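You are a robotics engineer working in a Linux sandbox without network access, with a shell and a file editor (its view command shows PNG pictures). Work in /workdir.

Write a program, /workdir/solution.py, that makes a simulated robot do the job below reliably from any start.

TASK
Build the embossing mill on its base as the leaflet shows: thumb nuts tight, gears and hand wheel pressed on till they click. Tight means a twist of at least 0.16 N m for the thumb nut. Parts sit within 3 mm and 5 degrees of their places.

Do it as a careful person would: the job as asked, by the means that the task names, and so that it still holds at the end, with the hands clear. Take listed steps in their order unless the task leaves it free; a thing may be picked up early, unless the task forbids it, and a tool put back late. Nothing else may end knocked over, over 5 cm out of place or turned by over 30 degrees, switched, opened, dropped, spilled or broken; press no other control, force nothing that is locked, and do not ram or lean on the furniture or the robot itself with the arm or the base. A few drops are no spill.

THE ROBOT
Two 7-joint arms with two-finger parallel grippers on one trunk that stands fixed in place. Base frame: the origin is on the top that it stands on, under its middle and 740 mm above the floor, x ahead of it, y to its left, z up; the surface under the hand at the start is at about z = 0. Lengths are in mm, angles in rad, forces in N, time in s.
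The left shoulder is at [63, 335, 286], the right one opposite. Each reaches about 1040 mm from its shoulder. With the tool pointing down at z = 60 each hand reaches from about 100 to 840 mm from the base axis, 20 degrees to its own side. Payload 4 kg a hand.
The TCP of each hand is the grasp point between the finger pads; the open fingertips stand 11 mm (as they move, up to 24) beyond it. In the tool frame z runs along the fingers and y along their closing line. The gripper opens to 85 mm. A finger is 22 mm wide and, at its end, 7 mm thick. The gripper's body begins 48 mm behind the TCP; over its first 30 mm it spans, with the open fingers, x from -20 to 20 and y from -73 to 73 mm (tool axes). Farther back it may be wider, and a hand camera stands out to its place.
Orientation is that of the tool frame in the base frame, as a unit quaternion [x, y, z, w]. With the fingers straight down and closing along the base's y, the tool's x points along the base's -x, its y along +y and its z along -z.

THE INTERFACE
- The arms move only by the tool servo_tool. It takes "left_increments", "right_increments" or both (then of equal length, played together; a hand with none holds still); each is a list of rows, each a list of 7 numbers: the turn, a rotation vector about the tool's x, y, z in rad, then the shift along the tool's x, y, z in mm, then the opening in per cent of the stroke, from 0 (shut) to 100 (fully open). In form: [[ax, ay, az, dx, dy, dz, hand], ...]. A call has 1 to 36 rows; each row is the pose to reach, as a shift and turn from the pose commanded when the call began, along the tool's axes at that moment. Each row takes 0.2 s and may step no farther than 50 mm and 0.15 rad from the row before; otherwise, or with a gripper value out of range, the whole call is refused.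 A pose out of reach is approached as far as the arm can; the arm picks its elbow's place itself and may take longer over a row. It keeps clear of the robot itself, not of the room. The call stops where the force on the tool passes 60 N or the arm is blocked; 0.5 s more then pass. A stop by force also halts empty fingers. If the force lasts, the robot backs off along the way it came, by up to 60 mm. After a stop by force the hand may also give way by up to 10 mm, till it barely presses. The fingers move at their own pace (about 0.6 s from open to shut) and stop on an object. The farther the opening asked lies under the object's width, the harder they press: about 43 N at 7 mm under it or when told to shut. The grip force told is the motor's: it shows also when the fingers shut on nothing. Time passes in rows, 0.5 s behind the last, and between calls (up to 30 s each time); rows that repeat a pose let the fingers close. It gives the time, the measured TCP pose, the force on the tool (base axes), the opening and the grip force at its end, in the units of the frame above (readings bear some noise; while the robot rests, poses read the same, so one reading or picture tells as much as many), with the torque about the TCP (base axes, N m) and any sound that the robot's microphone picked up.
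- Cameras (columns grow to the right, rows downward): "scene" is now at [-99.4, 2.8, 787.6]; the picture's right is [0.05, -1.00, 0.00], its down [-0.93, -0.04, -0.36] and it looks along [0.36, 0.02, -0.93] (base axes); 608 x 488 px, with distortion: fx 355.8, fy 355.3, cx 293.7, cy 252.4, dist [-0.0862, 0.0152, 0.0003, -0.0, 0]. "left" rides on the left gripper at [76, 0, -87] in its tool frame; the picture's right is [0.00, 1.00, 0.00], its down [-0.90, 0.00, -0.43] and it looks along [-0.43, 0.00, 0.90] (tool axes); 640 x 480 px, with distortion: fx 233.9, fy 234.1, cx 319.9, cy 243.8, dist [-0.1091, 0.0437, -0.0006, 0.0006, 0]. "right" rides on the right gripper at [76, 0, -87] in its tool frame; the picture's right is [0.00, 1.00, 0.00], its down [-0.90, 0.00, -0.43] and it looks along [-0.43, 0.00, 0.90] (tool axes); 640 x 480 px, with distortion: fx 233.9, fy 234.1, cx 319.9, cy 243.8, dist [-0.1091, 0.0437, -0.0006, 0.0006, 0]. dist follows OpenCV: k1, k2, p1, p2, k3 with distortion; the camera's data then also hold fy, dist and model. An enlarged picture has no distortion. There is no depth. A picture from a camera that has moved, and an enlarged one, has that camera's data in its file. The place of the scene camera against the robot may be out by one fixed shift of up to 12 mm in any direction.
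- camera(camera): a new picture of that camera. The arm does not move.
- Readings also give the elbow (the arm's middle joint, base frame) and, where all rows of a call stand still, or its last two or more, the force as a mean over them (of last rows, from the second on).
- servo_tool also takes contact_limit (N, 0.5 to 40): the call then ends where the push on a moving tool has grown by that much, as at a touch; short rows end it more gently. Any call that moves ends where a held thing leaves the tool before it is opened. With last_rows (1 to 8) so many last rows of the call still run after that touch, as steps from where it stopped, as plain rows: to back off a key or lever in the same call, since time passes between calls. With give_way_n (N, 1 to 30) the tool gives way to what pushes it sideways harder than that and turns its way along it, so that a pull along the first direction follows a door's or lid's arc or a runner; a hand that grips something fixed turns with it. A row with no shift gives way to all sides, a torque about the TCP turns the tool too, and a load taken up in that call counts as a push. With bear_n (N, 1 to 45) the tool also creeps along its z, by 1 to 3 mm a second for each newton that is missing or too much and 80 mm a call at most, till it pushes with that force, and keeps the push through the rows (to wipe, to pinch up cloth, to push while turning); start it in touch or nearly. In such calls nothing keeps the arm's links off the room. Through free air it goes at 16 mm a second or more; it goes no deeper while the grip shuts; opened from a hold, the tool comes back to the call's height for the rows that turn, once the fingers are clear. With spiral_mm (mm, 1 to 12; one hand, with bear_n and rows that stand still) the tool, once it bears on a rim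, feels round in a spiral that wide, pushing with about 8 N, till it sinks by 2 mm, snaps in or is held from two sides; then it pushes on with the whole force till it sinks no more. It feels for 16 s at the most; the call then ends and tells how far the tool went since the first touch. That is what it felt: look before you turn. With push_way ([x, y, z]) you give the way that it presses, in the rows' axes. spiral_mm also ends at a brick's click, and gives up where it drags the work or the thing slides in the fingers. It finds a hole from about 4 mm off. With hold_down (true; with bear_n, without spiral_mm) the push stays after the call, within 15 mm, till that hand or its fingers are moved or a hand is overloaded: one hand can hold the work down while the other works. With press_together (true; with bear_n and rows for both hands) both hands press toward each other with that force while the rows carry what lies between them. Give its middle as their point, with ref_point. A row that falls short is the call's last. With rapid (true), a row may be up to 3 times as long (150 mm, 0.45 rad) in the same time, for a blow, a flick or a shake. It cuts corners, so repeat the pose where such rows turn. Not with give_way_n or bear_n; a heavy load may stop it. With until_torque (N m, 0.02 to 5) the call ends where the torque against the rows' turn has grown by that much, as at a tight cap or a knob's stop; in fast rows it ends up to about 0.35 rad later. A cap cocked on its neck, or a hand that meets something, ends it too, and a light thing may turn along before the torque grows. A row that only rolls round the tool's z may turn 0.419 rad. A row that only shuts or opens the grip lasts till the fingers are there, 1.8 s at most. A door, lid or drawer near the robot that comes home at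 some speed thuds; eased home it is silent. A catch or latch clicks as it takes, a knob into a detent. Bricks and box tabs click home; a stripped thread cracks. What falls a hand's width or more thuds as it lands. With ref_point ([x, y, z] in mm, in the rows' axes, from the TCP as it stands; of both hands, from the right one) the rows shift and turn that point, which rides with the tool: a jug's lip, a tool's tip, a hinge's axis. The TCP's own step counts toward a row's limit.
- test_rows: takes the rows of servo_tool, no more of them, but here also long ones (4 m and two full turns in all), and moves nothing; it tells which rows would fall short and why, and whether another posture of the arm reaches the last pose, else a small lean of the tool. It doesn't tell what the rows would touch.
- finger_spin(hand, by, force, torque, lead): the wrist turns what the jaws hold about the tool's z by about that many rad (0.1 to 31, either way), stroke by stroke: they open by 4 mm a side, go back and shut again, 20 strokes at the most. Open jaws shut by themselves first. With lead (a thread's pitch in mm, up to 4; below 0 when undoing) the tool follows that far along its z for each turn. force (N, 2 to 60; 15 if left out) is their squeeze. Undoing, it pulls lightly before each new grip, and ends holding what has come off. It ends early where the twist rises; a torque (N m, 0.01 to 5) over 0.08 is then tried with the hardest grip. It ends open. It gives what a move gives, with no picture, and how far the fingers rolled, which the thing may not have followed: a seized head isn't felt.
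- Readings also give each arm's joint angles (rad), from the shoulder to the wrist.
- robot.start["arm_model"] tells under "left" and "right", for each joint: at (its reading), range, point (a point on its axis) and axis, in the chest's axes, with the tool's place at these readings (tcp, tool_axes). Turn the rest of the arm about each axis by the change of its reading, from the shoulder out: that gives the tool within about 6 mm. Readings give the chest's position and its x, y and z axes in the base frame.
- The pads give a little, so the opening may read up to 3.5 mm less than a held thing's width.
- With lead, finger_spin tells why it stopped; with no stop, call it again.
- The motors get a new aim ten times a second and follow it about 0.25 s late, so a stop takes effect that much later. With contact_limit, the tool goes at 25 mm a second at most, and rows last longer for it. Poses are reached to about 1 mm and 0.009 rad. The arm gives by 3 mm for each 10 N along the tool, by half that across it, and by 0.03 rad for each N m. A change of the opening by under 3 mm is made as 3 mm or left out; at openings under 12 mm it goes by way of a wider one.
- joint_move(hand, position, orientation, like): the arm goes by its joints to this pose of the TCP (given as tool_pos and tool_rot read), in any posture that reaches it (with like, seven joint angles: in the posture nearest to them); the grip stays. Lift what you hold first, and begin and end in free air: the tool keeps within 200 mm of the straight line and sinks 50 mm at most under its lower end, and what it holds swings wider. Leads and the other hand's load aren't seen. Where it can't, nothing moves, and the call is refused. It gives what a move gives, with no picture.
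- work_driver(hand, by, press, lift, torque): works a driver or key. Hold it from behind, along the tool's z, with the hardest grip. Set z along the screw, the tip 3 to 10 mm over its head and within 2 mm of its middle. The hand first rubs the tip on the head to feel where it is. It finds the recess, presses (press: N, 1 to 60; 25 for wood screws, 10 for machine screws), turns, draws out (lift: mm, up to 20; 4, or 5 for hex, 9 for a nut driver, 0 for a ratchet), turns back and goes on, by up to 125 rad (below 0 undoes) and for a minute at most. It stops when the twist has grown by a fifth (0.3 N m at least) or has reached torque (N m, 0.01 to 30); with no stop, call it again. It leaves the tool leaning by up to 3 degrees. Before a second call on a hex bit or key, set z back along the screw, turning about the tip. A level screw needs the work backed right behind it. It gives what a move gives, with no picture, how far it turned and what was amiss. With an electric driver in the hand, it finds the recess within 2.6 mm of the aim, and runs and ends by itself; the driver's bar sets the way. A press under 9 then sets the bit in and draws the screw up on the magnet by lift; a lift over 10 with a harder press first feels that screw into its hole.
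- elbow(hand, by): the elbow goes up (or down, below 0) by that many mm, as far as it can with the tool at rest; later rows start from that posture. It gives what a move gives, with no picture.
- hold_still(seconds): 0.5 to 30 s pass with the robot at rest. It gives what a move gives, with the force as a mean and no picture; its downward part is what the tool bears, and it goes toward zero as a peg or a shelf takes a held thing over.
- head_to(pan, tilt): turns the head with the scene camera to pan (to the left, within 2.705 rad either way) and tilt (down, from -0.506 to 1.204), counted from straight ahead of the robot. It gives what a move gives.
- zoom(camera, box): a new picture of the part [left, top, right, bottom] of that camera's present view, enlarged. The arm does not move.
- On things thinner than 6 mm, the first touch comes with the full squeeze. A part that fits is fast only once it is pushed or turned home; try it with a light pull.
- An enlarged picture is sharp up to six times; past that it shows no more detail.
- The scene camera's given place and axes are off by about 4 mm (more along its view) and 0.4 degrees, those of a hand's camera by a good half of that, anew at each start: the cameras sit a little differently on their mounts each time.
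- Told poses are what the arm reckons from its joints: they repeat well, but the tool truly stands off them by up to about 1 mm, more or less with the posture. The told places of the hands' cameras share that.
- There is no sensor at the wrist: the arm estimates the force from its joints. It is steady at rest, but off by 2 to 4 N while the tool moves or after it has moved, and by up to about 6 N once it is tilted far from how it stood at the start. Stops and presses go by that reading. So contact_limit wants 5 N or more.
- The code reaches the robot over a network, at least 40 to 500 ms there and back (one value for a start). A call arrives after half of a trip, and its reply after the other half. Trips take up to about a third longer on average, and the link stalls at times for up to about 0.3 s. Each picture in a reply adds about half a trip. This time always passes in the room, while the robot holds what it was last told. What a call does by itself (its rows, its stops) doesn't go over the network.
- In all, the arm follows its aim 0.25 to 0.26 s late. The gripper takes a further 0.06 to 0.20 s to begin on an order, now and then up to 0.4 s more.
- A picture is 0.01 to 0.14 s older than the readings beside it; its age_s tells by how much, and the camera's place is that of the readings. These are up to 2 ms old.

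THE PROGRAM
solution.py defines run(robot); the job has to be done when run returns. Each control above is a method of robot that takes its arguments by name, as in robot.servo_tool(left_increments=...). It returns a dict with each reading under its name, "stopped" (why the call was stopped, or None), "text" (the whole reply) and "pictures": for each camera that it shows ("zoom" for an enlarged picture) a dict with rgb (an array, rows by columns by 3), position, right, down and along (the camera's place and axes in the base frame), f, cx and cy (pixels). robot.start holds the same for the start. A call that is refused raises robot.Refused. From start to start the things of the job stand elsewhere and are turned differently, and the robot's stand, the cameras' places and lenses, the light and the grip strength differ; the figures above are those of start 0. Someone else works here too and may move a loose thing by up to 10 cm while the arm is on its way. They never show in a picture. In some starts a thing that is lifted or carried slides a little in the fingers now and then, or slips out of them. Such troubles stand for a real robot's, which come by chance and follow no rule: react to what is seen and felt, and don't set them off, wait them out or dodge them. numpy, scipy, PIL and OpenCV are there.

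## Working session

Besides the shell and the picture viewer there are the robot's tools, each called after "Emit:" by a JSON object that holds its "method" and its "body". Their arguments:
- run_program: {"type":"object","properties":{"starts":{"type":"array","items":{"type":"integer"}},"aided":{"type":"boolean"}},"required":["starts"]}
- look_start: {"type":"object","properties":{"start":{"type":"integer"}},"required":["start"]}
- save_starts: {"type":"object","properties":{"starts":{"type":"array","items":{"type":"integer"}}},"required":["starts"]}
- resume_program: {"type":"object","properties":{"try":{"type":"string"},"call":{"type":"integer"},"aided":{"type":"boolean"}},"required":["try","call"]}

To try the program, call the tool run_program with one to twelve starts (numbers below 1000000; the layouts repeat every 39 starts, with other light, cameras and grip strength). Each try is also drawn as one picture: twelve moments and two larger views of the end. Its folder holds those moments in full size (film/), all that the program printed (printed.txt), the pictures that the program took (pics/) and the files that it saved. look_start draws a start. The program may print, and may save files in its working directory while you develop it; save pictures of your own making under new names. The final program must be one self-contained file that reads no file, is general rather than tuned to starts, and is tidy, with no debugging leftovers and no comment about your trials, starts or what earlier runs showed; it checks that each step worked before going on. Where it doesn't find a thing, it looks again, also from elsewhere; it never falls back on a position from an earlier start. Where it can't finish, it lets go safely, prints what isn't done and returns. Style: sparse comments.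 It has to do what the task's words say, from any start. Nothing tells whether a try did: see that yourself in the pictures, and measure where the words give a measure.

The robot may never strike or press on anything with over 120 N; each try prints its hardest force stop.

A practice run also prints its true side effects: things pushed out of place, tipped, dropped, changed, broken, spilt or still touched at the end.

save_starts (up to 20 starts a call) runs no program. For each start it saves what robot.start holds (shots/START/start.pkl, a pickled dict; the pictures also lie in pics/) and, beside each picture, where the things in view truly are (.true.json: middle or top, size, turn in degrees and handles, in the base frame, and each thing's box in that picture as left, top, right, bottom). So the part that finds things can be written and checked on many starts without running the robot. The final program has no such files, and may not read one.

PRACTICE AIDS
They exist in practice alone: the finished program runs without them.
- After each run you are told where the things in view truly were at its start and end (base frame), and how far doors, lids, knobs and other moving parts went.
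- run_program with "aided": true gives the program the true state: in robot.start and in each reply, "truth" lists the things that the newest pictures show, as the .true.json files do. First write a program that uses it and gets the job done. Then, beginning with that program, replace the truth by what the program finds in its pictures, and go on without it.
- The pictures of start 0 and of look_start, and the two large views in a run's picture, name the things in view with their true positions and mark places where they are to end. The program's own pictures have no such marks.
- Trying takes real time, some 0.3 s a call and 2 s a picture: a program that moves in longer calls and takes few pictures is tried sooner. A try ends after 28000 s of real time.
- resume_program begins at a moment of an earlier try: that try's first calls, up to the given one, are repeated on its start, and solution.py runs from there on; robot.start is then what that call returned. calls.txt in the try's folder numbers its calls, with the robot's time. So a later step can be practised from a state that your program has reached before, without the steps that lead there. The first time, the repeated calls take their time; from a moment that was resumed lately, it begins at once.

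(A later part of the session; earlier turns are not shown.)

```bash
cd /workdir; cat src/90_job.py
```

```text
# ---------------------------------------------------------------- the job

class Job:
    def __init__(self, robot):
        self.link = Link(robot)
        self.world = World(robot.start['head pan, tilt'][0])
        self.head = Camera(self.link, 'scene')
        self.arms = left, right = [Arm(self.link, side, self.world) for side in ('left', 'right')]
        left.other, right.other = right, left
        self.fresh, self.doubts = [], []

    def overview(self, points=None, furnished=True):
        blockers = self.world.mast + [body for arm in self.arms for body in arm.bodies()]
        return self.head.view(points, blockers + (self.world.furniture + self.world.built) * furnished)

    def use(self, arm):
        arm.other.park()
        return arm

    def circle(self, arm, offset):
        """Pictures of the bare base from all round."""
        mill = self.world.mill
        bearing = np.arctan2(*(mill[:3, 3] - arm.chain.shoulder)[1::-1]) + pi
        way = 1 if (arm.q[6] * arm.chain.sign[6] > 0) else -1
        for yaw, tilt, distance in ((-2.3, 0, 330), (-0.8, 0.3, 270), (0.8, -0.2, 290), (2.3, 0.15, 260)):
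            try:
                arm.travel(arm.viewpoint(carry(mill, 40 * Z), upright(bearing + way * yaw + offset, tilt), distance))
            except Trouble:
                continue
            yield arm.look(carry(mill, BASE.shape.corners * 1.1), mill=False)

    def calibrate(self, arm):
        """Fits the hand camera's true seat, and the base, to that hand's pictures."""
        views = []
        for offset in (0.0, 0.4, -0.4):
            views += self.circle(arm, offset)
            found = hand_eye(views, self.world.mill)
            if found:
                arm.camera.correction, self.world.mill = found
                for view in views:
                    view.pose = view.told @ arm.camera.correction
                return views
        raise Trouble(f'the base does not fit the pictures of the {arm.side} hand')

    def prepare(self):
        world = self.world
        whole = self.overview(furnished=False)
        world.mill = world.find_base(whole)
        close = self.overview(carry(world.mill, BASE.shape.corners * 1.3), False)
        world.mill = seen = fit_pose([close], BASE.shape, world.mill, [4, 4, 4, 0.005, 0.005, 0.02], [4, 3, 2, 1.5])
        world.face_triangle([close])
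        world.find_room(whole)
        for arm in reversed(self.arms):
            world.face_triangle(self.calibrate(self.use(arm)))
        self.arms[0].park()
        seen = min((seen @ T for T in HALF_TURN), key=lambda T: norm(rotvec(inv(T) @ world.mill)))
        self.head.correction = inv(close.told) @ world.mill @ inv(seen) @ close.told
        world.find_room(self.overview(furnished=False))
        self.survey()
        rollers = [t.pose for t in world.things if t.kind in (PLAIN_ROLLER, PATTERNED_ROLLER)]
        if len(rollers) == 2 and norm(rollers[0][:3, 3] - rollers[1][:3, 3]) < 90:
            middle = (rollers[0][:2, 3] + rollers[1][:2, 3]) / 2
            world.furniture.append((CRADLE, frame(rollers[0][:3, :3], (*middle, 0))))

    def survey(self):
        world = self.world
        (front, right), (back, left) = world.bench
        patches = [carry(world.mill, (x, y, 0)) for x in spaced(front, back, 400) for y in spaced(right, left, 400)]
        views = [self.overview(round_about(p, 270)) for p in patches]
        world.update(views, world.mill[:3, 3], 1000)
        return views

    def inspect(self, arm, place, radius):
        view = arm.look(round_about(place, radius))
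        self.fresh = self.world.update([view], place, radius)
        return view

    def scan(self, place, kind):
        """Brings a hand over the place and looks for parts that lie any way; returns its widest view, if it got there."""
        self.world.upset.add(kind)
        if arm := self.peer(place):
            view, views = self.inspect(arm, place, 230), arm.look_round(round_about(place, 170))
            if len(views) > 2:
                self.fresh += self.world.trace(views, kind, place, 200)
            return view

    def revisit(self, thing):
        self.world.forget(thing)
        self.scan(thing.middle, thing.kind)

    def confirm(self, arm, thing):
        """Looks for a thing from where the hand is: at its place, then round about and lying otherwise, then from farther off."""
        def others(least):
            return sum(t.score > least for t in self.world.known(thing.kind) if t is not thing)

        known, well_seen = others(0), others(1.15)
        self.inspect(arm, thing.middle, 120)
        if others(1.15) <= well_seen:
            self.world.upset.add(thing.kind)
            self.inspect(arm, thing.middle, 230)
        self.world.forget(thing)
        if others(0) <= known and not any(t.kind is thing.kind and norm(t.middle - thing.middle) < 30 for t in self.fresh):
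            self.revisit(thing)

    def cheapest(self, things, *target):
        best = None
        for thorough in (False, True):
            for arm, thing in itertools.product(sorted(self.arms, key=lambda a: a.parked), sorted(things, key=lambda t: t not in self.fresh)):
                # Parts close to the mill go first, since they get harder to reach as it grows.
                aside = np.clip(distances(thing.points, self.world.built[:1], 50).min(), 10, 50) / 25
                extra = 0.6 * arm.parked + 1.2 * (arm.parked or thing not in self.fresh) + 2 * max(1.3 - thing.score, 0) + aside
                plan = Planner(arm, thing, thorough).plan(*target, bound=best.cost - extra if best else np.inf)
                best = plan._replace(cost=plan.cost + extra) if plan else best
            if best:
                return best

    def seating(self, things, seats):
        kind = things[0].kind
        return self.cheapest(things, [self.world.mill @ seat for seat in seats], kind.twins, kind.entry, kind.drop)

    def laying(self, thing, rest, places):
        return self.cheapest([thing], places, thing.kind.laid(rest), 20, 0)

    def discomfort(self, spots, thing):
        """How ill places on the bench suit the hands for taking the thing from there."""
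        obstacles = self.world.obstacles(thing) + [arm.chain.column() for arm in self.arms]
        low, high = (distances(spots * (1, 1, 0) + z * Z, obstacles, 250) - thing.kind.shape.radius for z in (10, 100))
        near, far = np.sort([norm(spots[:, :2] - arm.chain.shoulder[:2], axis=1) for arm in self.arms], 0)
        cost = np.maximum(70 - low, 0) / 10 + np.maximum(150 - high, 0) / 40 + np.maximum(np.abs(near - 420) - 100, 0) / 25
        return cost + np.clip(far - 560, 0, 150) / 300 + 100 * ~self.world.over_bench(spots, 90)

    def clearings(self, thing):
        """Two open places on the bench, handy for the arms, as frames turned all round."""
        spots = np.array([(x, y, 0) for x in range(150, 600, 25) for y in range(-500, 501, 25)], float)
        way = norm((spots - thing.middle)[:, :2], axis=1)
        cost = self.discomfort(spots, thing) + way / 400 + (way < 40)
        first = spots[cost.argmin()]
        second = spots[np.argmin(cost + 100 * (norm(spots - first, axis=1) < 150))]
        return [shift(spot) @ T for spot in (first, second) for T in rolls(Z, 8)]

    def leads_on(self, plan, seats):
        """Whether the thing, laid as planned, could be brought to a seat or turned nearer to upright."""
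        thing, pose = plan.thing, plan.thing.pose
        thing.pose = plan.seat @ plan.twin
        rest = thing.kind.rest_of(thing.pose)
        onward = self.seating([thing], seats) or (rest and self.laying(thing, min(rest - 1, 1), self.clearings(thing)))
        thing.pose = pose
        return bool(onward)

    def regrasp(self, thing, seats):
        now = thing.kind.rest_of(thing.pose)
        for rest in sorted({0, min(now, 1), now}):
            places = self.clearings(thing)
            while len(places) > 10 and (plan := self.laying(thing, rest, places)):
                if self.leads_on(plan, seats):
                    return plan
                places = [place for place in places if place is not plan.seat]

    def hemmed_in(self, kind):
        """The parts of a kind that lie so near the mill that no hand could take them once the steps before theirs are done."""
        world, now = self.world, self.world.things
        earlier = dict(itertools.takewhile(lambda step: step[0] is not kind, STEPS))
        near = [t for t in world.known(kind) if distances(t.points, world.built[:1], 80).min() < 80]
        world.things = [t for t in now if t.kind not in earlier] + [Thing(k, world.mill @ seat) for k in earlier for seat in earlier[k]]
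        planners = {thing: [Planner(arm, thing) for arm in self.arms] for thing in near}
        world.things = now
        return [t for t in near if all(p.pick(grasp)[0] == np.inf for grasp in grasps(kind, t.pose, False) for p in planners[t])]

    def choose(self, kind, seats):
        """A plan that brings a part of this kind to one of the seats or, failing that, to a better place on the bench."""
        if not seats:
            return next(filter(None, (self.laying(thing, 0, self.clearings(thing)) for thing in self.hemmed_in(kind))), None), None
        things = sorted(self.world.known(kind), key=lambda t: t not in self.fresh)
        plan = self.seating(things, seats)
        if plan:
            return plan, min(seats, key=lambda s: norm(self.world.mill @ s - plan.seat))
        return next(filter(None, (self.regrasp(thing, seats) for thing in things)), None), None

    def shove(self, thing):
        """Pushes a thing that no hand can take to a more open place."""
        moves = np.array([length * T[:3, 0] for length in (40, 80, 120) for T in rolls(Z, 16)])
        planners = [Planner(arm, thing) for arm in self.arms]
        for move in moves[np.argsort(self.discomfort(thing.middle + moves, thing) + norm(moves, axis=1) / 200)]:
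            sweeps = [sweep for planner in planners for sweep in planner.sweeps(unit(move), norm(move))]
            for _, arm, start, end in sorted(sweeps, key=lambda s: s[0])[:2]:
                try:
                    self.use(arm).travel(shift(0, 0, LOOK_HEIGHT) @ start, [start, end], 0)
                except Trouble:
                    continue
                if arm.straight(start, contact_limit=9):
                    arm.straight(end, contact_limit=15)
                    thing.pose = shift((arm.tool - start)[:3, 3]) @ thing.pose
                arm.straight(*[shift(h * Z - 4 * unit(move)) @ arm.tool for h in (1, LOOK_HEIGHT)])
                return self.revisit(thing)
        raise Hopeless(f'no hand can take the {thing.kind.name}')

    def search(self, kind, last_seen, count=1):
        """Looks for a missing part from the head, then with the hands: on the mill, where the head cannot see, everywhere."""
        world = self.world
        world.upset.add(kind)
        for arm in self.arms:
            arm.park()
        spots = world.spots(35, 30)
        spots = spots[distances(spots, world.furniture + world.mast + [a.chain.column() for a in self.arms] + world.built[:1], 20) > 15]
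        shown = np.any([view.shows(spots) for view in self.survey()], 0)
        if len(world.known(kind)) < count:
            self.scan(carry(world.mill, 70 * Z), kind)
        near, likely = norm(spots[:, None] - spots, axis=2), np.exp(-norm(spots - last_seen, axis=1) / 200)
        for unseen in ((near[~shown] < 45).any(0) | (likely > 0.4), np.ones(len(spots), bool)):
            while unseen.any() and len(world.known(kind)) < count:
                best = np.argmax(unseen * ((near < 130) @ (unseen * likely)))
                if view := self.scan(spots[best], kind):
                    unseen &= ~(view.shows(spots) & (near[best] < 150))
                unseen &= near[best] > 60
        if not world.known(kind):
            raise Hopeless(f'no {kind.name} is to be found')

    def peer(self, place):
        """Brings a hand's camera to where it sees the place; returns that arm, if there is one."""
        blockers = self.world.mast + self.world.furniture + self.world.built + [arm.chain.column() for arm in self.arms]
        around, found = round_about(place, 35), []
        for arm, tilt, yaw in itertools.product(self.arms, (0, -0.3, -0.6), spaced(-pi, pi, 0.7)):
            pose = arm.viewpoint(place, upright(yaw, tilt), 320)
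            costs = arm.options(pose, [], arm.obstacles(whole=False))[1]
            eye = carry(pose, arm.camera.mount[:3, 3])
            hidden = np.any([shape.hides(carry(inv(T), around), carry(inv(T), eye), 0) for shape, T in blockers], 0).mean()
            if len(costs) and hidden < 0.7 and arm.room([shift(0, 0, h) @ pose for h in range(0, 120, 30)], 85) > 20:
                found.append((costs.min() + 4 * hidden - tilt + 0.6 * arm.parked + 0.15 * angle(arm.tool, pose), arm, pose))
        for _, arm, pose in sorted(found, key=lambda f: f[0])[:5]:
            try:
                self.use(arm).travel(pose, opening=85)
                return arm
            except Trouble:
                continue

    def approach(self, kind, seats):
        """Brings a hand over a part and looks at it from close by; returns the plan for it, and its seat."""
        self.fresh, last_seen = [], self.world.mill[:3, 3]
        for _ in range(10):
            if seats and not self.world.known(kind):
                self.search(kind, last_seen)
            plan, seat = self.choose(kind, seats)
            if plan is None and not seats:
                return None, None
            if plan is None:
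                thing = min(self.world.known(kind), key=lambda t: t not in self.fresh)
                (self.shove if thing in self.fresh else self.revisit)(thing)
                continue
            arm, above, last_seen = plan.arm, shift(0, 0, LOOK_HEIGHT) @ plan.pick, plan.thing.middle
            if plan.thing in self.fresh and apart(arm.tool, above) < 50 and angle(arm.tool, above) < 0.4:
                return plan, seat
            try:
                self.use(arm).travel(above, [plan.pick], plan.opening)
            except Trouble as trouble:
                print(f'{trouble}; trying another way')
                arm.setbacks.append(plan.pick)
                continue
            self.confirm(arm, plan.thing)
        raise Trouble(f'the {kind.name} cannot be approached')

    def take(self, plan):
        arm, thing, pick = plan.arm, plan.thing, plan.pick
        above = shift(0, 0, LOOK_HEIGHT) @ pick
        over = thing.kind.height(thing.pose) + 8 - carry(pick, hand_shape(round(plan.opening)).corners)[:, 2].min()
        aside = apart(arm.tool, above) > 4 or angle(arm.tool, above) > 0.05
        arm.straight(*[above] * bool(aside), shift(0, 0, over) @ pick, opening=plan.opening)
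        if not arm.straight(pick, contact_limit=9):
            raise Trouble(f'something is in the way of the fingers at the {thing.kind.name}')
        arm.grip(max(plan.grasp.width - 11, 0))
        if abs(arm.gap - plan.grasp.width + 1) > 3.5:
            raise Trouble(f'the fingers did not close on the {thing.kind.name}')
        arm.load, arm.held = thing, inv(plan.grasp.pose)
        if arm.sight_load() < 0.4 and not arm.setbacks:
            arm.load = None
            raise Trouble(f'the {thing.kind.name} is not where the fingers expected it')

    def set_down(self, plan):
        arm, place = plan.arm, plan.seat @ plan.twin
        arm.travel(shift(0, 0, 30) @ place @ inv(arm.held), [place @ inv(arm.held)])
        arm.sight_load()
        arm.straight(shift(0, 0, 10) @ place @ inv(arm.held))
        arm.straight(shift(0, 0, -1.5) @ place @ inv(arm.held), step=2, contact_limit=6)
        arm.let_go(70 * Z)

    def unload(self, arm):
        """Puts what the hand holds back on the bench."""
        thing = arm.load
        if thing.points[:, 2].min() < 10 and thing.overlap(self.world.built) < 0:
            return arm.let_go(70 * Z)
        arm.sight_load()
        kind, grasp, planner = thing.kind, Grasp(0, inv(arm.held), arm.gap), Planner(arm, thing)
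        for rest in sorted(range(len(kind.rests)), key=lambda i: (i > 0, i != kind.rest_of(thing.pose))):
            cost, *where = planner.placing(grasp, planner.places(grasp, self.clearings(thing), kind.laid(rest), 6), 20, 6)
            if cost < np.inf:
                return self.set_down(Plan(cost, arm, thing, grasp, None, None, *where))
        raise Trouble(f'there is no place to put the {kind.name} down')

    def recover(self, plan):
        """Frees the hand after a mishap and looks where the part now is."""
        arm, thing = plan.arm, plan.thing
        if arm.load:
            self.unload(arm)
        elif arm.room([arm.tool], arm.gap) < TRAVEL_ROOM or arm.tool[2, 3] < 90:
            arm.grip(max(arm.opening, plan.opening))
            arm.straight(shift(0, 0, 70) @ arm.tool, contact_limit=20)
        count = len([t for t in self.world.known(thing.kind) if t is not thing]) + 1
        thing.pose = shift(0, 0, 15 - thing.middle[2]) @ thing.pose
        self.revisit(thing)
        if len(self.world.known(thing.kind)) < count:
            self.search(thing.kind, thing.middle, count)

    def fit(self, kind, seats):
        """Brings one part of the kind onto one of the seats, and tells whether it sits right; without seats, only makes room."""
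        plan = None
        for arm in self.arms:
            arm.setbacks = []
        for _ in range(16):
            try:
                if plan:
                    self.recover(plan)
                    plan = None
                plan, seat = self.approach(kind, seats)
                if plan is None:
                    return True
                self.take(plan)
                if seat is not None:
                    return FITTINGS.get(kind, Fitting)(plan, seat).run()
                self.set_down(plan)
                plan = None
            except Trouble as trouble:
                print(f'{trouble}; trying again')
                if plan and plan.thing.seat is not None:
                    return False
                if plan and not isinstance(trouble, Slipped):
                    plan.arm.setbacks.append(plan.seat @ plan.twin @ plan.grasp.pose if plan.arm.load else plan.pick)
        raise Hopeless(f'the {kind.name} could not be fitted')

    def open_seats(self, seats):
        return [s for s in seats if not any(t.seat is s for t in self.world.things)]

    def make_way(self):
        for kind, _ in STEPS[1:]:
            with contextlib.suppress(Hopeless):
                self.fit(kind, [])

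    def build(self):
        self.prepare()
        self.make_way()
        for kind, seats in STEPS:
            for _ in seats:
                if not self.fit(kind, self.open_seats(seats)):
                    self.doubts.append(kind.name)

    def clear_hands(self):
        for arm in self.arms:
            try:
                if arm.load:
                    self.unload(arm)
                arm.park()
            except Trouble as trouble:
                print(trouble)


def run(robot):
    job = Job(robot)
    try:
        job.build()
    except (Trouble, Hopeless) as trouble:
        print(f'Stopped: {trouble}.')
    job.clear_hands()
    missing = [f'{len(job.open_seats(seats))} x {kind.name}' for kind, seats in STEPS if job.open_seats(seats)]
    for heading, names in (('Not fitted', missing), ('Not found to be fully home', job.doubts)):
        if names:
            print(f'{heading}: {", ".join(names)}.')
    if not missing and not job.doubts:
        print('The mill is built.')
```

```bash
cd /workdir; ls dev runs shots | head -150; cat dev/build.sh; cat dev/steps.py 2>/dev/null | head -150; cat dev/load.py; cat dev/hook.py
```

```text
dev:
basic.py
basic2.py
build.sh
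cfg.txt
col.py
dims.py
dims2.py
dims3.py
dims4.py
dry.py
dry_patch.py
ed.py
exp.py
feas.py
harness.py
hook.py
kin.py
kin0.py
l
lay.py
load.py
main_exp.py
main_steps.py
main_survey.py
meas.py
mkworlds.py
mont.py
rol.py
s
show.py
sl.py
stv.py
surv.py
t1.py
t10.py
t2.py
t3.py
t4.py
t5.py
t6.py
t7.py
t8.py
t9.py
ups.py
worlds
zm.py
zs.py

runs:
002_start1
004_start5
005_start5
006_start5
007_start5
008_start5
009_start0
009_start12
009_start30
010_start12
011_start12
012_start17
013_start17
014_start17
015_start17
016_start17
017_start17
018_start17
019_start17
020_start17
021_start17
022_start12
022_start17
022_start30
023_start12
023_start20
023_start3
023_start8
024_start3
025_start3
026_start3
027_start0
027_start1
027_start10
027_start11
027_start17
027_start2
027_start30
027_start4
027_start5
027_start6
027_start7
027_start9
028_start13
028_start14
028_start15
028_start16
028_start18
028_start19
028_start21
028_start22
028_start23
028_start24
028_start25
028_start26
029_start12
029_start20
029_start27
029_start28
029_start29
029_start3
029_start31
029_start32
029_start33
029_start8
030_start42
030_start47
030_start51
030_start52
030_start53
030_start54
030_start55
030_start57
030_start58
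030_start59
030_start69
030_start72

shots:
0
1
10
100
101
102
103
104
105
106
107
108
109
11
110
111
112
113
114
115
116
#!/bin/bash
cd /workdir
if [ -z "$1" ]; then cat src/*.py > solution.py; else cat src/*.py dev/harness.py dev/main_$1.py > solution.py; fi
python3 -m py_compile solution.py && wc -l solution.py
import sys,pickle,glob,time,json
for f in sorted(glob.glob('/workdir/src/*.py')): exec(compile(open(f).read(),f,'exec'))
sys.path.insert(0,'/workdir/dev'); from mont import mont
np.set_printoptions(precision=2,suppress=True,linewidth=160)
def L(n,d='runs/007_start5'): return pickle.load(open(f'/workdir/{d}/{n}.pkl','rb'))
def draw(v,items,k=1.0,others=()):
    im=cv2.resize(v.image[:,:,::-1].astype(np.uint8),None,fx=k,fy=k,interpolation=cv2.INTER_CUBIC)
    for shape,T in items:
        e=shape.outline(carry(inv(T),v.eye)); W=carry(T,e[:,:3]); W=W[v.shows(W,others)]
        for u in v.project(W): cv2.circle(im,tuple((((u+.5)*k-.5)*8).astype(int)),6,(0,0,255) ,-1,cv2.LINE_AA,3)
    return im
def fakezoom(p,box=None):
    H,W=p['rgb'].shape[:2]; box=np.array(box if box is not None else (0,0,W,H),float)
    K=np.array([[p['f'],0,p['cx']],[0,p['fy'],p['cy']],[0,0,1]]); k=W/(box[2]-box[0])
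    K2=np.array([[p['f']*k,0,(p['cx']-box[0])*k],[0,p['f']*k,(p['cy']-box[1])*k],[0,0,1]])
    m=cv2.initUndistortRectifyMap(K,np.array(p['dist']),None,K2,(W,int((box[3]-box[1])*k)),cv2.CV_32FC1)
    q={n:p[n] for n in('position','right','down','along')}; q.update(f=K2[0,0],cx=K2[0,2],cy=K2[1,2],rgb=cv2.remap(p['rgb'],*m,cv2.INTER_CUBIC))
    return q
PAL=dict(wood=(60,110,160),plate=(200,255,255),bench=(200,150,100),white=(255,255,255),grey=(150,150,150),steel=(120,120,120),black=(0,0,0),green=(0,200,0),red=(0,0,255),brass=(0,120,160),yellow=(0,255,255),blue=(255,0,0),pink=(255,0,255))
def classes(c):
    n=list(c.fits)[:-1]; i=np.argmax([c.fits[k] for k in n],0); return np.array([PAL[k] for k in n],np.uint8)[i]

_OFFLINE=1
exec(open('/workdir/dev/harness.py').read())
class _R:
    start={}
    class Refused(Exception): pass
_ROBOT[0]=_R()
def rundir(s): return s if '/' in str(s) else sorted(glob.glob(f'/workdir/runs/*_start{s}'))[-1]
def zpic(d,n):
    p=pickle.load(open(f'{rundir(d)}/z{n}.pkl','rb')); p['rgb']=cv2.imdecode(p['rgb'],1); return p
def zview(job,d,n,cam,mill=True):
    p=zpic(d,n); job.link.readings.update(p['readings']); w=job.world
    c=job.head if cam=='scene' else [a for a in job.arms if a.side==cam][0].camera
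    return View(p,c.correction,w.mast+[b for a in job.arms for b in a.bodies()]+(w.furniture+w.built)*mill)
def wview(d,n,cam,ck='prepared'):
    """job with the world as it was before the update that followed call n, and that view"""
    d='runs/'+d; job=restore(f'{d}/{ck}.ck'); w,near,reach,a=_U(open(f'{d}/w{n}.ck','rb')).load(); job.world=w
    for t in w.things:
        if t.seat is not None: t.seat = [x for _, S in STEPS for x in S if np.allclose(x[:3, 3], t.seat[:3, 3])][0]
    for x in job.arms: x.world=w
    return job,zview(job,d,n,cam),near,reach
# practice only: lets go of the part at a random point of some carries, to exercise the recovery
_play = Arm.play; _RNG = np.random.default_rng(int(time.time() * 1000) % 2**31 + os.getpid())
def _play2(arm, poses, opening=None, settle=0, **o):
    cfg = _CMD.get('cfg', {}); poses = list(poses)
    if arm.load is not None and settle == 2 and not o and len(poses) > 3 and _CMD['drops'] < 1 and _CMD['step'] in cfg.get('dropsteps', range(21)) and _RNG.random() < cfg.get('drop', 0):
        _CMD['drops'] += 1
        k = 1 + int(_RNG.random() ** cfg.get('early', 1.5) * min(len(poses) - 2, 30)); steps = [inv(arm.tool) @ T for T in poses[:k + 2]]
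        rows = [np.r_[rotvec(T), T[:3, 3], min(arm.gap + 14, 85) / 0.85 if i >= k else max(arm.opening, 0) / 0.85] for i, T in enumerate(steps)]
        arm.link('servo_tool', **{f'{arm.side}_increments': rows + rows[-1:] * 2})
        log('PRINT', f'DROP {k}/{len(poses)}', carry(inv(arm.world.mill) @ arm.tool @ arm.held, arm.load.kind.shape.mid).round())
        return _play(arm, [], contact_limit=40)
    return _play(arm, poses, opening, settle, **o)
Arm.play = _play2
```

```bash
cd /workdir; cat dev/harness.py dev/main_steps.py dev/l dev/s dev/ed.py dev/zm.py; ls runs/030_start42 runs/030_start55 | head -80; ls shots/42
```

```text
# ======== dev harness
import pickle, time, os, traceback, sys
np.set_printoptions(precision=2, suppress=True, linewidth=200)
_LOG = sys.stdout if '_OFFLINE' in globals() else open('log.txt', 'w'); _N = [0]; _T0 = time.time(); _S = [0.0]; _ROBOT = [None]; _CMD = {}
def log(*a):
    print(f'[{_N[0]} {_S[0]:.0f}s r{time.time()-_T0:.0f}]', *a, file=_LOG, flush=True)
_print = print
def print(*a, **k):
    if 'file' in k: _print(*a, **k)
    elif '_OFFLINE' in globals(): _print(*a, **k)
    else: log('PRINT', *a)
def pv(T): return np.r_[T[:3, 3], np.degrees(rotvec(T))]
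_call = Link.__call__
def _logged(self, control, **arguments):
    try: r = _call(self, control, **arguments)
    except Trouble as e: log('REFUSED', e); raise
    _N[0] += 1; _S[0] = r.get('time_s', _S[0])
    hard = [l for l in r.get('text', '').split('\n') if 'hardest' in l]
    if hard and hard != _CMD.get('hard'): _CMD['hard'] = hard; log('PRINT', 'LEAN', hard[0][-8:])
    if _N[0] > _CMD.get('cap', 1e9) or time.time() > _CMD.get('tcap', 1e18): raise RuntimeError('CAP')
    if control == 'zoom':
        p = dict(r['pictures']['zoom']); p['rgb'] = cv2.imencode('.jpg', p['rgb'], [1, 97])[1]; p['readings'] = {k: v for k, v in self.readings.items() if k not in ('pictures', 'text', 'arm_model')}
        pickle.dump(p, open(f'z{_N[0]}.pkl', 'wb')); log('zoom', arguments['camera'], arguments['box'])
    else:
        h = arguments.get('hand') or ('left' if 'left_increments' in arguments else 'right')
        n = len(arguments.get(h + '_increments', ()))
        R = self.readings
        M = frame(Rotation.from_quat(R[h + '_tool_rot']).as_matrix(), R[h + '_tool_pos'])
        if n and not r['stopped'] and h in _CMD and 'bear_n' not in arguments: row = arguments[h + '_increments'][-1]; _CMD[h] = _CMD[h] @ shift(row[3:6]) @ turn(row[:3])
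        else: _CMD[h] = M
        err = np.r_[(M - _CMD[h])[:3, 3], np.degrees(rotvec(M @ inv(_CMD[h])))].round(1)
        log(control, h, n, {k: v for k, v in arguments.items() if 'increments' not in k and k not in ('hand', 'position', 'orientation')}, R[h + '_tool_pos'], 'gap', R[h + '_finger_gap'], 'F', R[h + '_wrist_force'], 'err', err, 'STOP ' + r['stopped'] if r['stopped'] else '', ('HEARD ' + str(r['heard'])) if r.get('heard') else '')
        if control not in ('servo_tool',) or r['stopped'] or set(arguments) - {h + '_increments', 'contact_limit'} or 'click' in r['text'] or 'thud' in r['text']: log('   text:', ' | '.join(l for l in r['text'].split('\n') if not l.startswith(('left_', 'right_', 'chest', 'head', 'time_s'))))
    return r
Link.__call__ = _logged
class _P(pickle.Pickler):
    def persistent_id(self, o):
        if o is _ROBOT[0]: return '@robot'
        if isinstance(o, np.ndarray):
            for i, (_, seats) in enumerate(STEPS):
                for j, x in enumerate(seats):
                    if x is o: return f'STEPS[{i}][1][{j}]'
        if isinstance(o, (type, Kind, Shape)):
            for k, v in globals().items():
                if v is o: return k
class _U(pickle.Unpickler):
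    def persistent_load(self, k): return _ROBOT[0] if k == '@robot' else eval(k)
def save(job, name):
    job.link.readings.pop('pictures', None)
    _P(open(name + '.ck', 'wb')).dump((job, _N[0])); log('CKPT', name, 'call', _N[0])
def restore(path):
    job, _N[0] = _U(open(path, 'rb')).load(); job.link.clicks = 0
    for a in job.arms: a.setbacks = []
    job.world.upset = set(); job.doubts = []
    for t in job.world.things:
        if t.seat is not None: t.seat = [x for _, S in STEPS for x in S if np.allclose(x[:3, 3], t.seat[:3, 3])][0]
    job.link.readings.update(_ROBOT[0].start); return job
_update = World.update
def _upd(self, views, near, reach, *a, **k):
    if '_OFFLINE' not in globals(): _P(open(f'w{_N[0]}.ck', 'wb')).dump((self, near, reach, a))
    seen = _update(self, views, near, reach, *a, **k)
    log('update', len(self.loose), 'STRAY' * bool(a and a[0]), [(t.kind.name, *t.middle.round(1).tolist(), round(float(np.degrees(np.arctan2(t.pose[1, 0], t.pose[0, 0])))), f'r{t.kind.rest_of(t.pose)}t{np.degrees(np.arccos(np.clip(t.pose[2, 2], -1, 1))):.0f}', round(float(t.score), 2)) for t in seen])
    return seen
World.update = _upd

_trace = World.trace
def _tr(self, views, kind, *a):
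    if '_OFFLINE' not in globals(): _P(open(f't{_N[0]}.ck', 'wb')).dump((self, kind, len(views), a))
    t0 = time.time(); seen = _trace(self, views, kind, *a)
    log('trace', kind.name, len(views), [(*t.middle.round(1).tolist(), f'r{t.kind.rest_of(t.pose)}t{np.degrees(np.arccos(np.clip(t.pose[2, 2], -1, 1))):.0f}', round(float(t.score), 2)) for t in seen], f'({time.time()-t0:.0f}s)')
    return seen
World.trace = _tr

def _wrap(cls, name, fmt):
    f = getattr(cls, name)
    def g(self, *a, **k):
        t = time.time(); r = f(self, *a, **k); log(name, fmt(self, r, *a, **k), f'({time.time()-t:.1f}s)'); return r
    setattr(cls, name, g)
_wrap(Job, 'choose', lambda s, r, *a: r[0] and (r[0].thing.kind.name, r[0].arm.side, round(float(r[0].cost), 2), 'grasp', pv(r[0].grasp.pose), 'tilt', round(float(np.degrees(np.arccos(np.clip(-(r[0].thing.pose @ r[0].grasp.pose)[2, 2], -1, 1))))), 'open', r[0].opening, 'rel', round(float(r[0].release), 1), 'RELOCATE' if r[1] is None else r[1][:3, 3]))
_sl = Arm.sight_load
def _sl2(arm):
    h = arm.held; r = _sl(arm); c = arm.load.kind.shape.mid
    log('sight_load', r if r is None else np.round(r, 2), 'moved', carry(arm.held, c) - carry(h, c), np.degrees(rotvec(arm.held @ inv(h))), 'at', carry(arm.held, c)); return r
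Arm.sight_load = _sl2
_sh = Job.shove
def _sh2(job, t): log('PRINT', 'SHOVE', t.middle); return _sh(job, t)
Job.shove = _sh2
_se = Job.search
def _se2(job, *a): log('PRINT', 'SEARCH'); return _se(job, *a)
Job.search = _se2
_ts = Screwing.take_square
def _ts2(f): log('PRINT', 'SQUARE', pv(inv(f.arm.held))); return _ts(f)
Screwing.take_square = _ts2
_wrap(Fitting, 'sight_seat', lambda s, r, *a: (pv(inv(s.world.mill @ s.seat) @ s.place), 'part', pv(inv(s.place) @ s.arm.tool @ s.arm.held @ inv(s.plan.twin))))
_wrap(Fitting, 'advance', lambda s, r, *a: (r, a, 'part', pv(inv(s.place) @ s.arm.tool @ s.arm.held @ inv(s.plan.twin))))
_wrap(Fitting, 'offset', lambda s, r: (s.kind.name, round(float(r[0]), 2), pv(r[1])))
_wrap(Fitting, 'push', lambda s, r, *a: ('felt', round(float(s.felt), 1)))
_pr = Arm.press
def _pr2(arm, *a, **k):
    r = _pr(arm, *a, **k); log('pressed', round(float(r), 2), 'moment', arm.read('moment')); return r
Arm.press = _pr2
if os.path.exists('/workdir/dev/hook.py') and '_OFFLINE' not in globals(): exec(open('/workdir/dev/hook.py').read())
def run(robot):
    _ROBOT[0] = robot
    cfg = eval(open('/workdir/dev/cfg.txt').read())
    try:
        if cfg.get('from'): job = restore('/workdir/runs/' + cfg['from'] + '.ck')
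        else:
            job = Job(robot); job.prepare(); save(job, 'prepared')
            log('mill', pv(job.world.mill), 'bench', job.world.bench.ravel(), 'corr', [pv(c.correction) for c in (job.arms[0].camera, job.arms[1].camera, job.head)])
        if not cfg.get('from'): log('===== 0 way'); _CMD.update(cfg=cfg, step=0, drops=0); job.make_way(); save(job, 'p0')
        n = 0
        for kind, seats in STEPS:
            for k in range(len(seats)):
                n += 1
                if n > cfg.get('upto', 20): return
                if n in cfg.get('skip', ()) or len(job.open_seats(seats)) < len(seats) - k: continue
                log('=====', n, kind.name); _CMD.update(cap=_N[0] + cfg.get('cap', 220), tcap=min(time.time() + cfg.get('tcap', 1500), _T0 + cfg.get('total', 7200)), step=n, cfg=cfg, drops=0)
                log('RESULT', job.fit(kind, job.open_seats(seats))); save(job, f'p{n}')
        job.clear_hands(); log('DONE'); _print('DONE', _T0, time.time())
    except Exception:
        log(traceback.format_exc()); _print('EXC', traceback.format_exc()[-150:], _T0, time.time())
#!/bin/bash
# dev/l RUN FROM TO [width] [grep -v pattern]
grep -v '] zoom' /workdir/runs/$1/log.txt | sed -e 's/np.float64//g; s/np.float32//g; s/array//g; s/  */ /g; s/servo_tool/sv/; s/contact_limit/cl/; s/err \[[^]]*\]//; s/the force on the tool changed.*/CONTACT/; s/; the commanded pose is now the measured one//' | sed -e 's/^\[\([0-9]*\) [0-9]*s r[0-9]*\]/\1/' | awk -v a=${2:-0} -v b=${3:-9999} '($1+0>=a && $1+0<=b) || ($1+0==0 && b==9999)' | grep -v "text:" | grep -v "${5:-zzzz}" | cut -c1-${4:-190}
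#!/usr/bin/env python3
# per-step summary: dev/s RUN [width]
import sys,glob,re
W=int(sys.argv[2]) if len(sys.argv)>2 else 400
for d in sorted(glob.glob('/workdir/runs/'+sys.argv[1]+('' if '_' in sys.argv[1] else '*'))):
    print('##',d.split('/')[-1]); cur=[]; name=''
    def flush():
        if cur: print(' ',(name+': '+' '.join(cur))[:W])
    for l in open(d+'/log.txt'):
        m=re.match(r'\[(\d+) (\d+)s r(\d+)\] (.*)',l)
        if not m:
            if re.match(r'\S*(Error|Hopeless|Trouble)',l): cur.append('!!'+l.strip()[-70:])
            continue
        n,t=m[1],m[4]
        if t.startswith('====='): flush(); cur=[]; name=f'{t[6:14]}@{n}'
        elif t.startswith('PRINT'): cur.append(f'[{n} '+re.sub(r'the |; trying.*|feed table |side cheek |thumb nut |\w+ bearing |pressure pad ','',t[6:])[:40]+']')
        elif 'RELOCATE' in t and (not cur or cur[-1]!='RELOC'): cur.append('RELOC')
        elif t.startswith('sight_load'):
            v=[float(x) for x in re.findall(r'-?\d+\.\d*',t)]
            if v[0]<0.55 or max(abs(v[1]),abs(v[3]),abs(v[5]))>4: cur.append(f'SL{n}({v[0]} {v[1]:.0f},{v[3]:.0f},{v[5]:.0f}d)')
        elif t.startswith('offset'):
            v=[float(x) for x in re.findall(r'-?\d+\.\d*',t)]
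            if v[0]<0.5 or max(abs(v[1]),abs(v[2]),abs(v[3]+.8),abs(v[4])/1.5,abs(v[5])/1.5)>1.8: cur.append(f'OFF{n}{v[:6]}')
        elif 'spiral_mm' in t: cur.append('sp')
        elif t.startswith('RESULT False'): cur.append('FALSE')
        elif 'thud' in t and 'HEARD' in t: cur.append(f'thud{n}')
    flush()
def sub(f,a,b,n=1):
    f='/workdir/src/'+f if '/' not in f else f
    s=open(f).read(); assert s.count(a)>=1,(f,a); assert n==0 or s.count(a)==1,('many',f,a); open(f,'w').write(s.replace(a,b))
def between(f,a,b,new):
    f='/workdir/src/'+f if '/' not in f else f
    s=open(f).read(); i=s.index(a); j=s.index(b,i+1) if b else len(s); open(f,'w').write(s[:i]+new+s[j:])
# montage across runs: dev/zm.py COLS run:n run:n ...
import sys,pickle,cv2,numpy as np
cols=int(sys.argv[1]); ims=[]
for a in sys.argv[2:]:
    d,ns=a.split(':')
    for n in ns.split(','):
        p=pickle.load(open(f'/workdir/runs/{d}/z{n}.pkl','rb')); im=cv2.imdecode(p['rgb'],1)[:,:,::-1]
        im=cv2.resize(im,(1600//cols,1200//cols),interpolation=cv2.INTER_AREA).copy(); cv2.putText(im,f'{d[-7:]}:{n}',(4,16),0,0.55,(0,0,255),2); ims.append(im)
while len(ims)%cols: ims.append(0*ims[0])
cv2.imwrite('/workdir/view/a.jpg',np.vstack([np.hstack(ims[i:i+cols]) for i in range(0,len(ims),cols)]),[1,85])
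runs/030_start42:
calls.txt
film
film.png
log.txt
pics
printed.txt
solution.py
z1.pkl

runs/030_start55:
calls.txt
film
film.png
log.txt
pics
printed.txt
solution.py
z1.pkl
z11.pkl
z2.pkl
z5.pkl
z7.pkl
z9.pkl
pics
start.pkl
```

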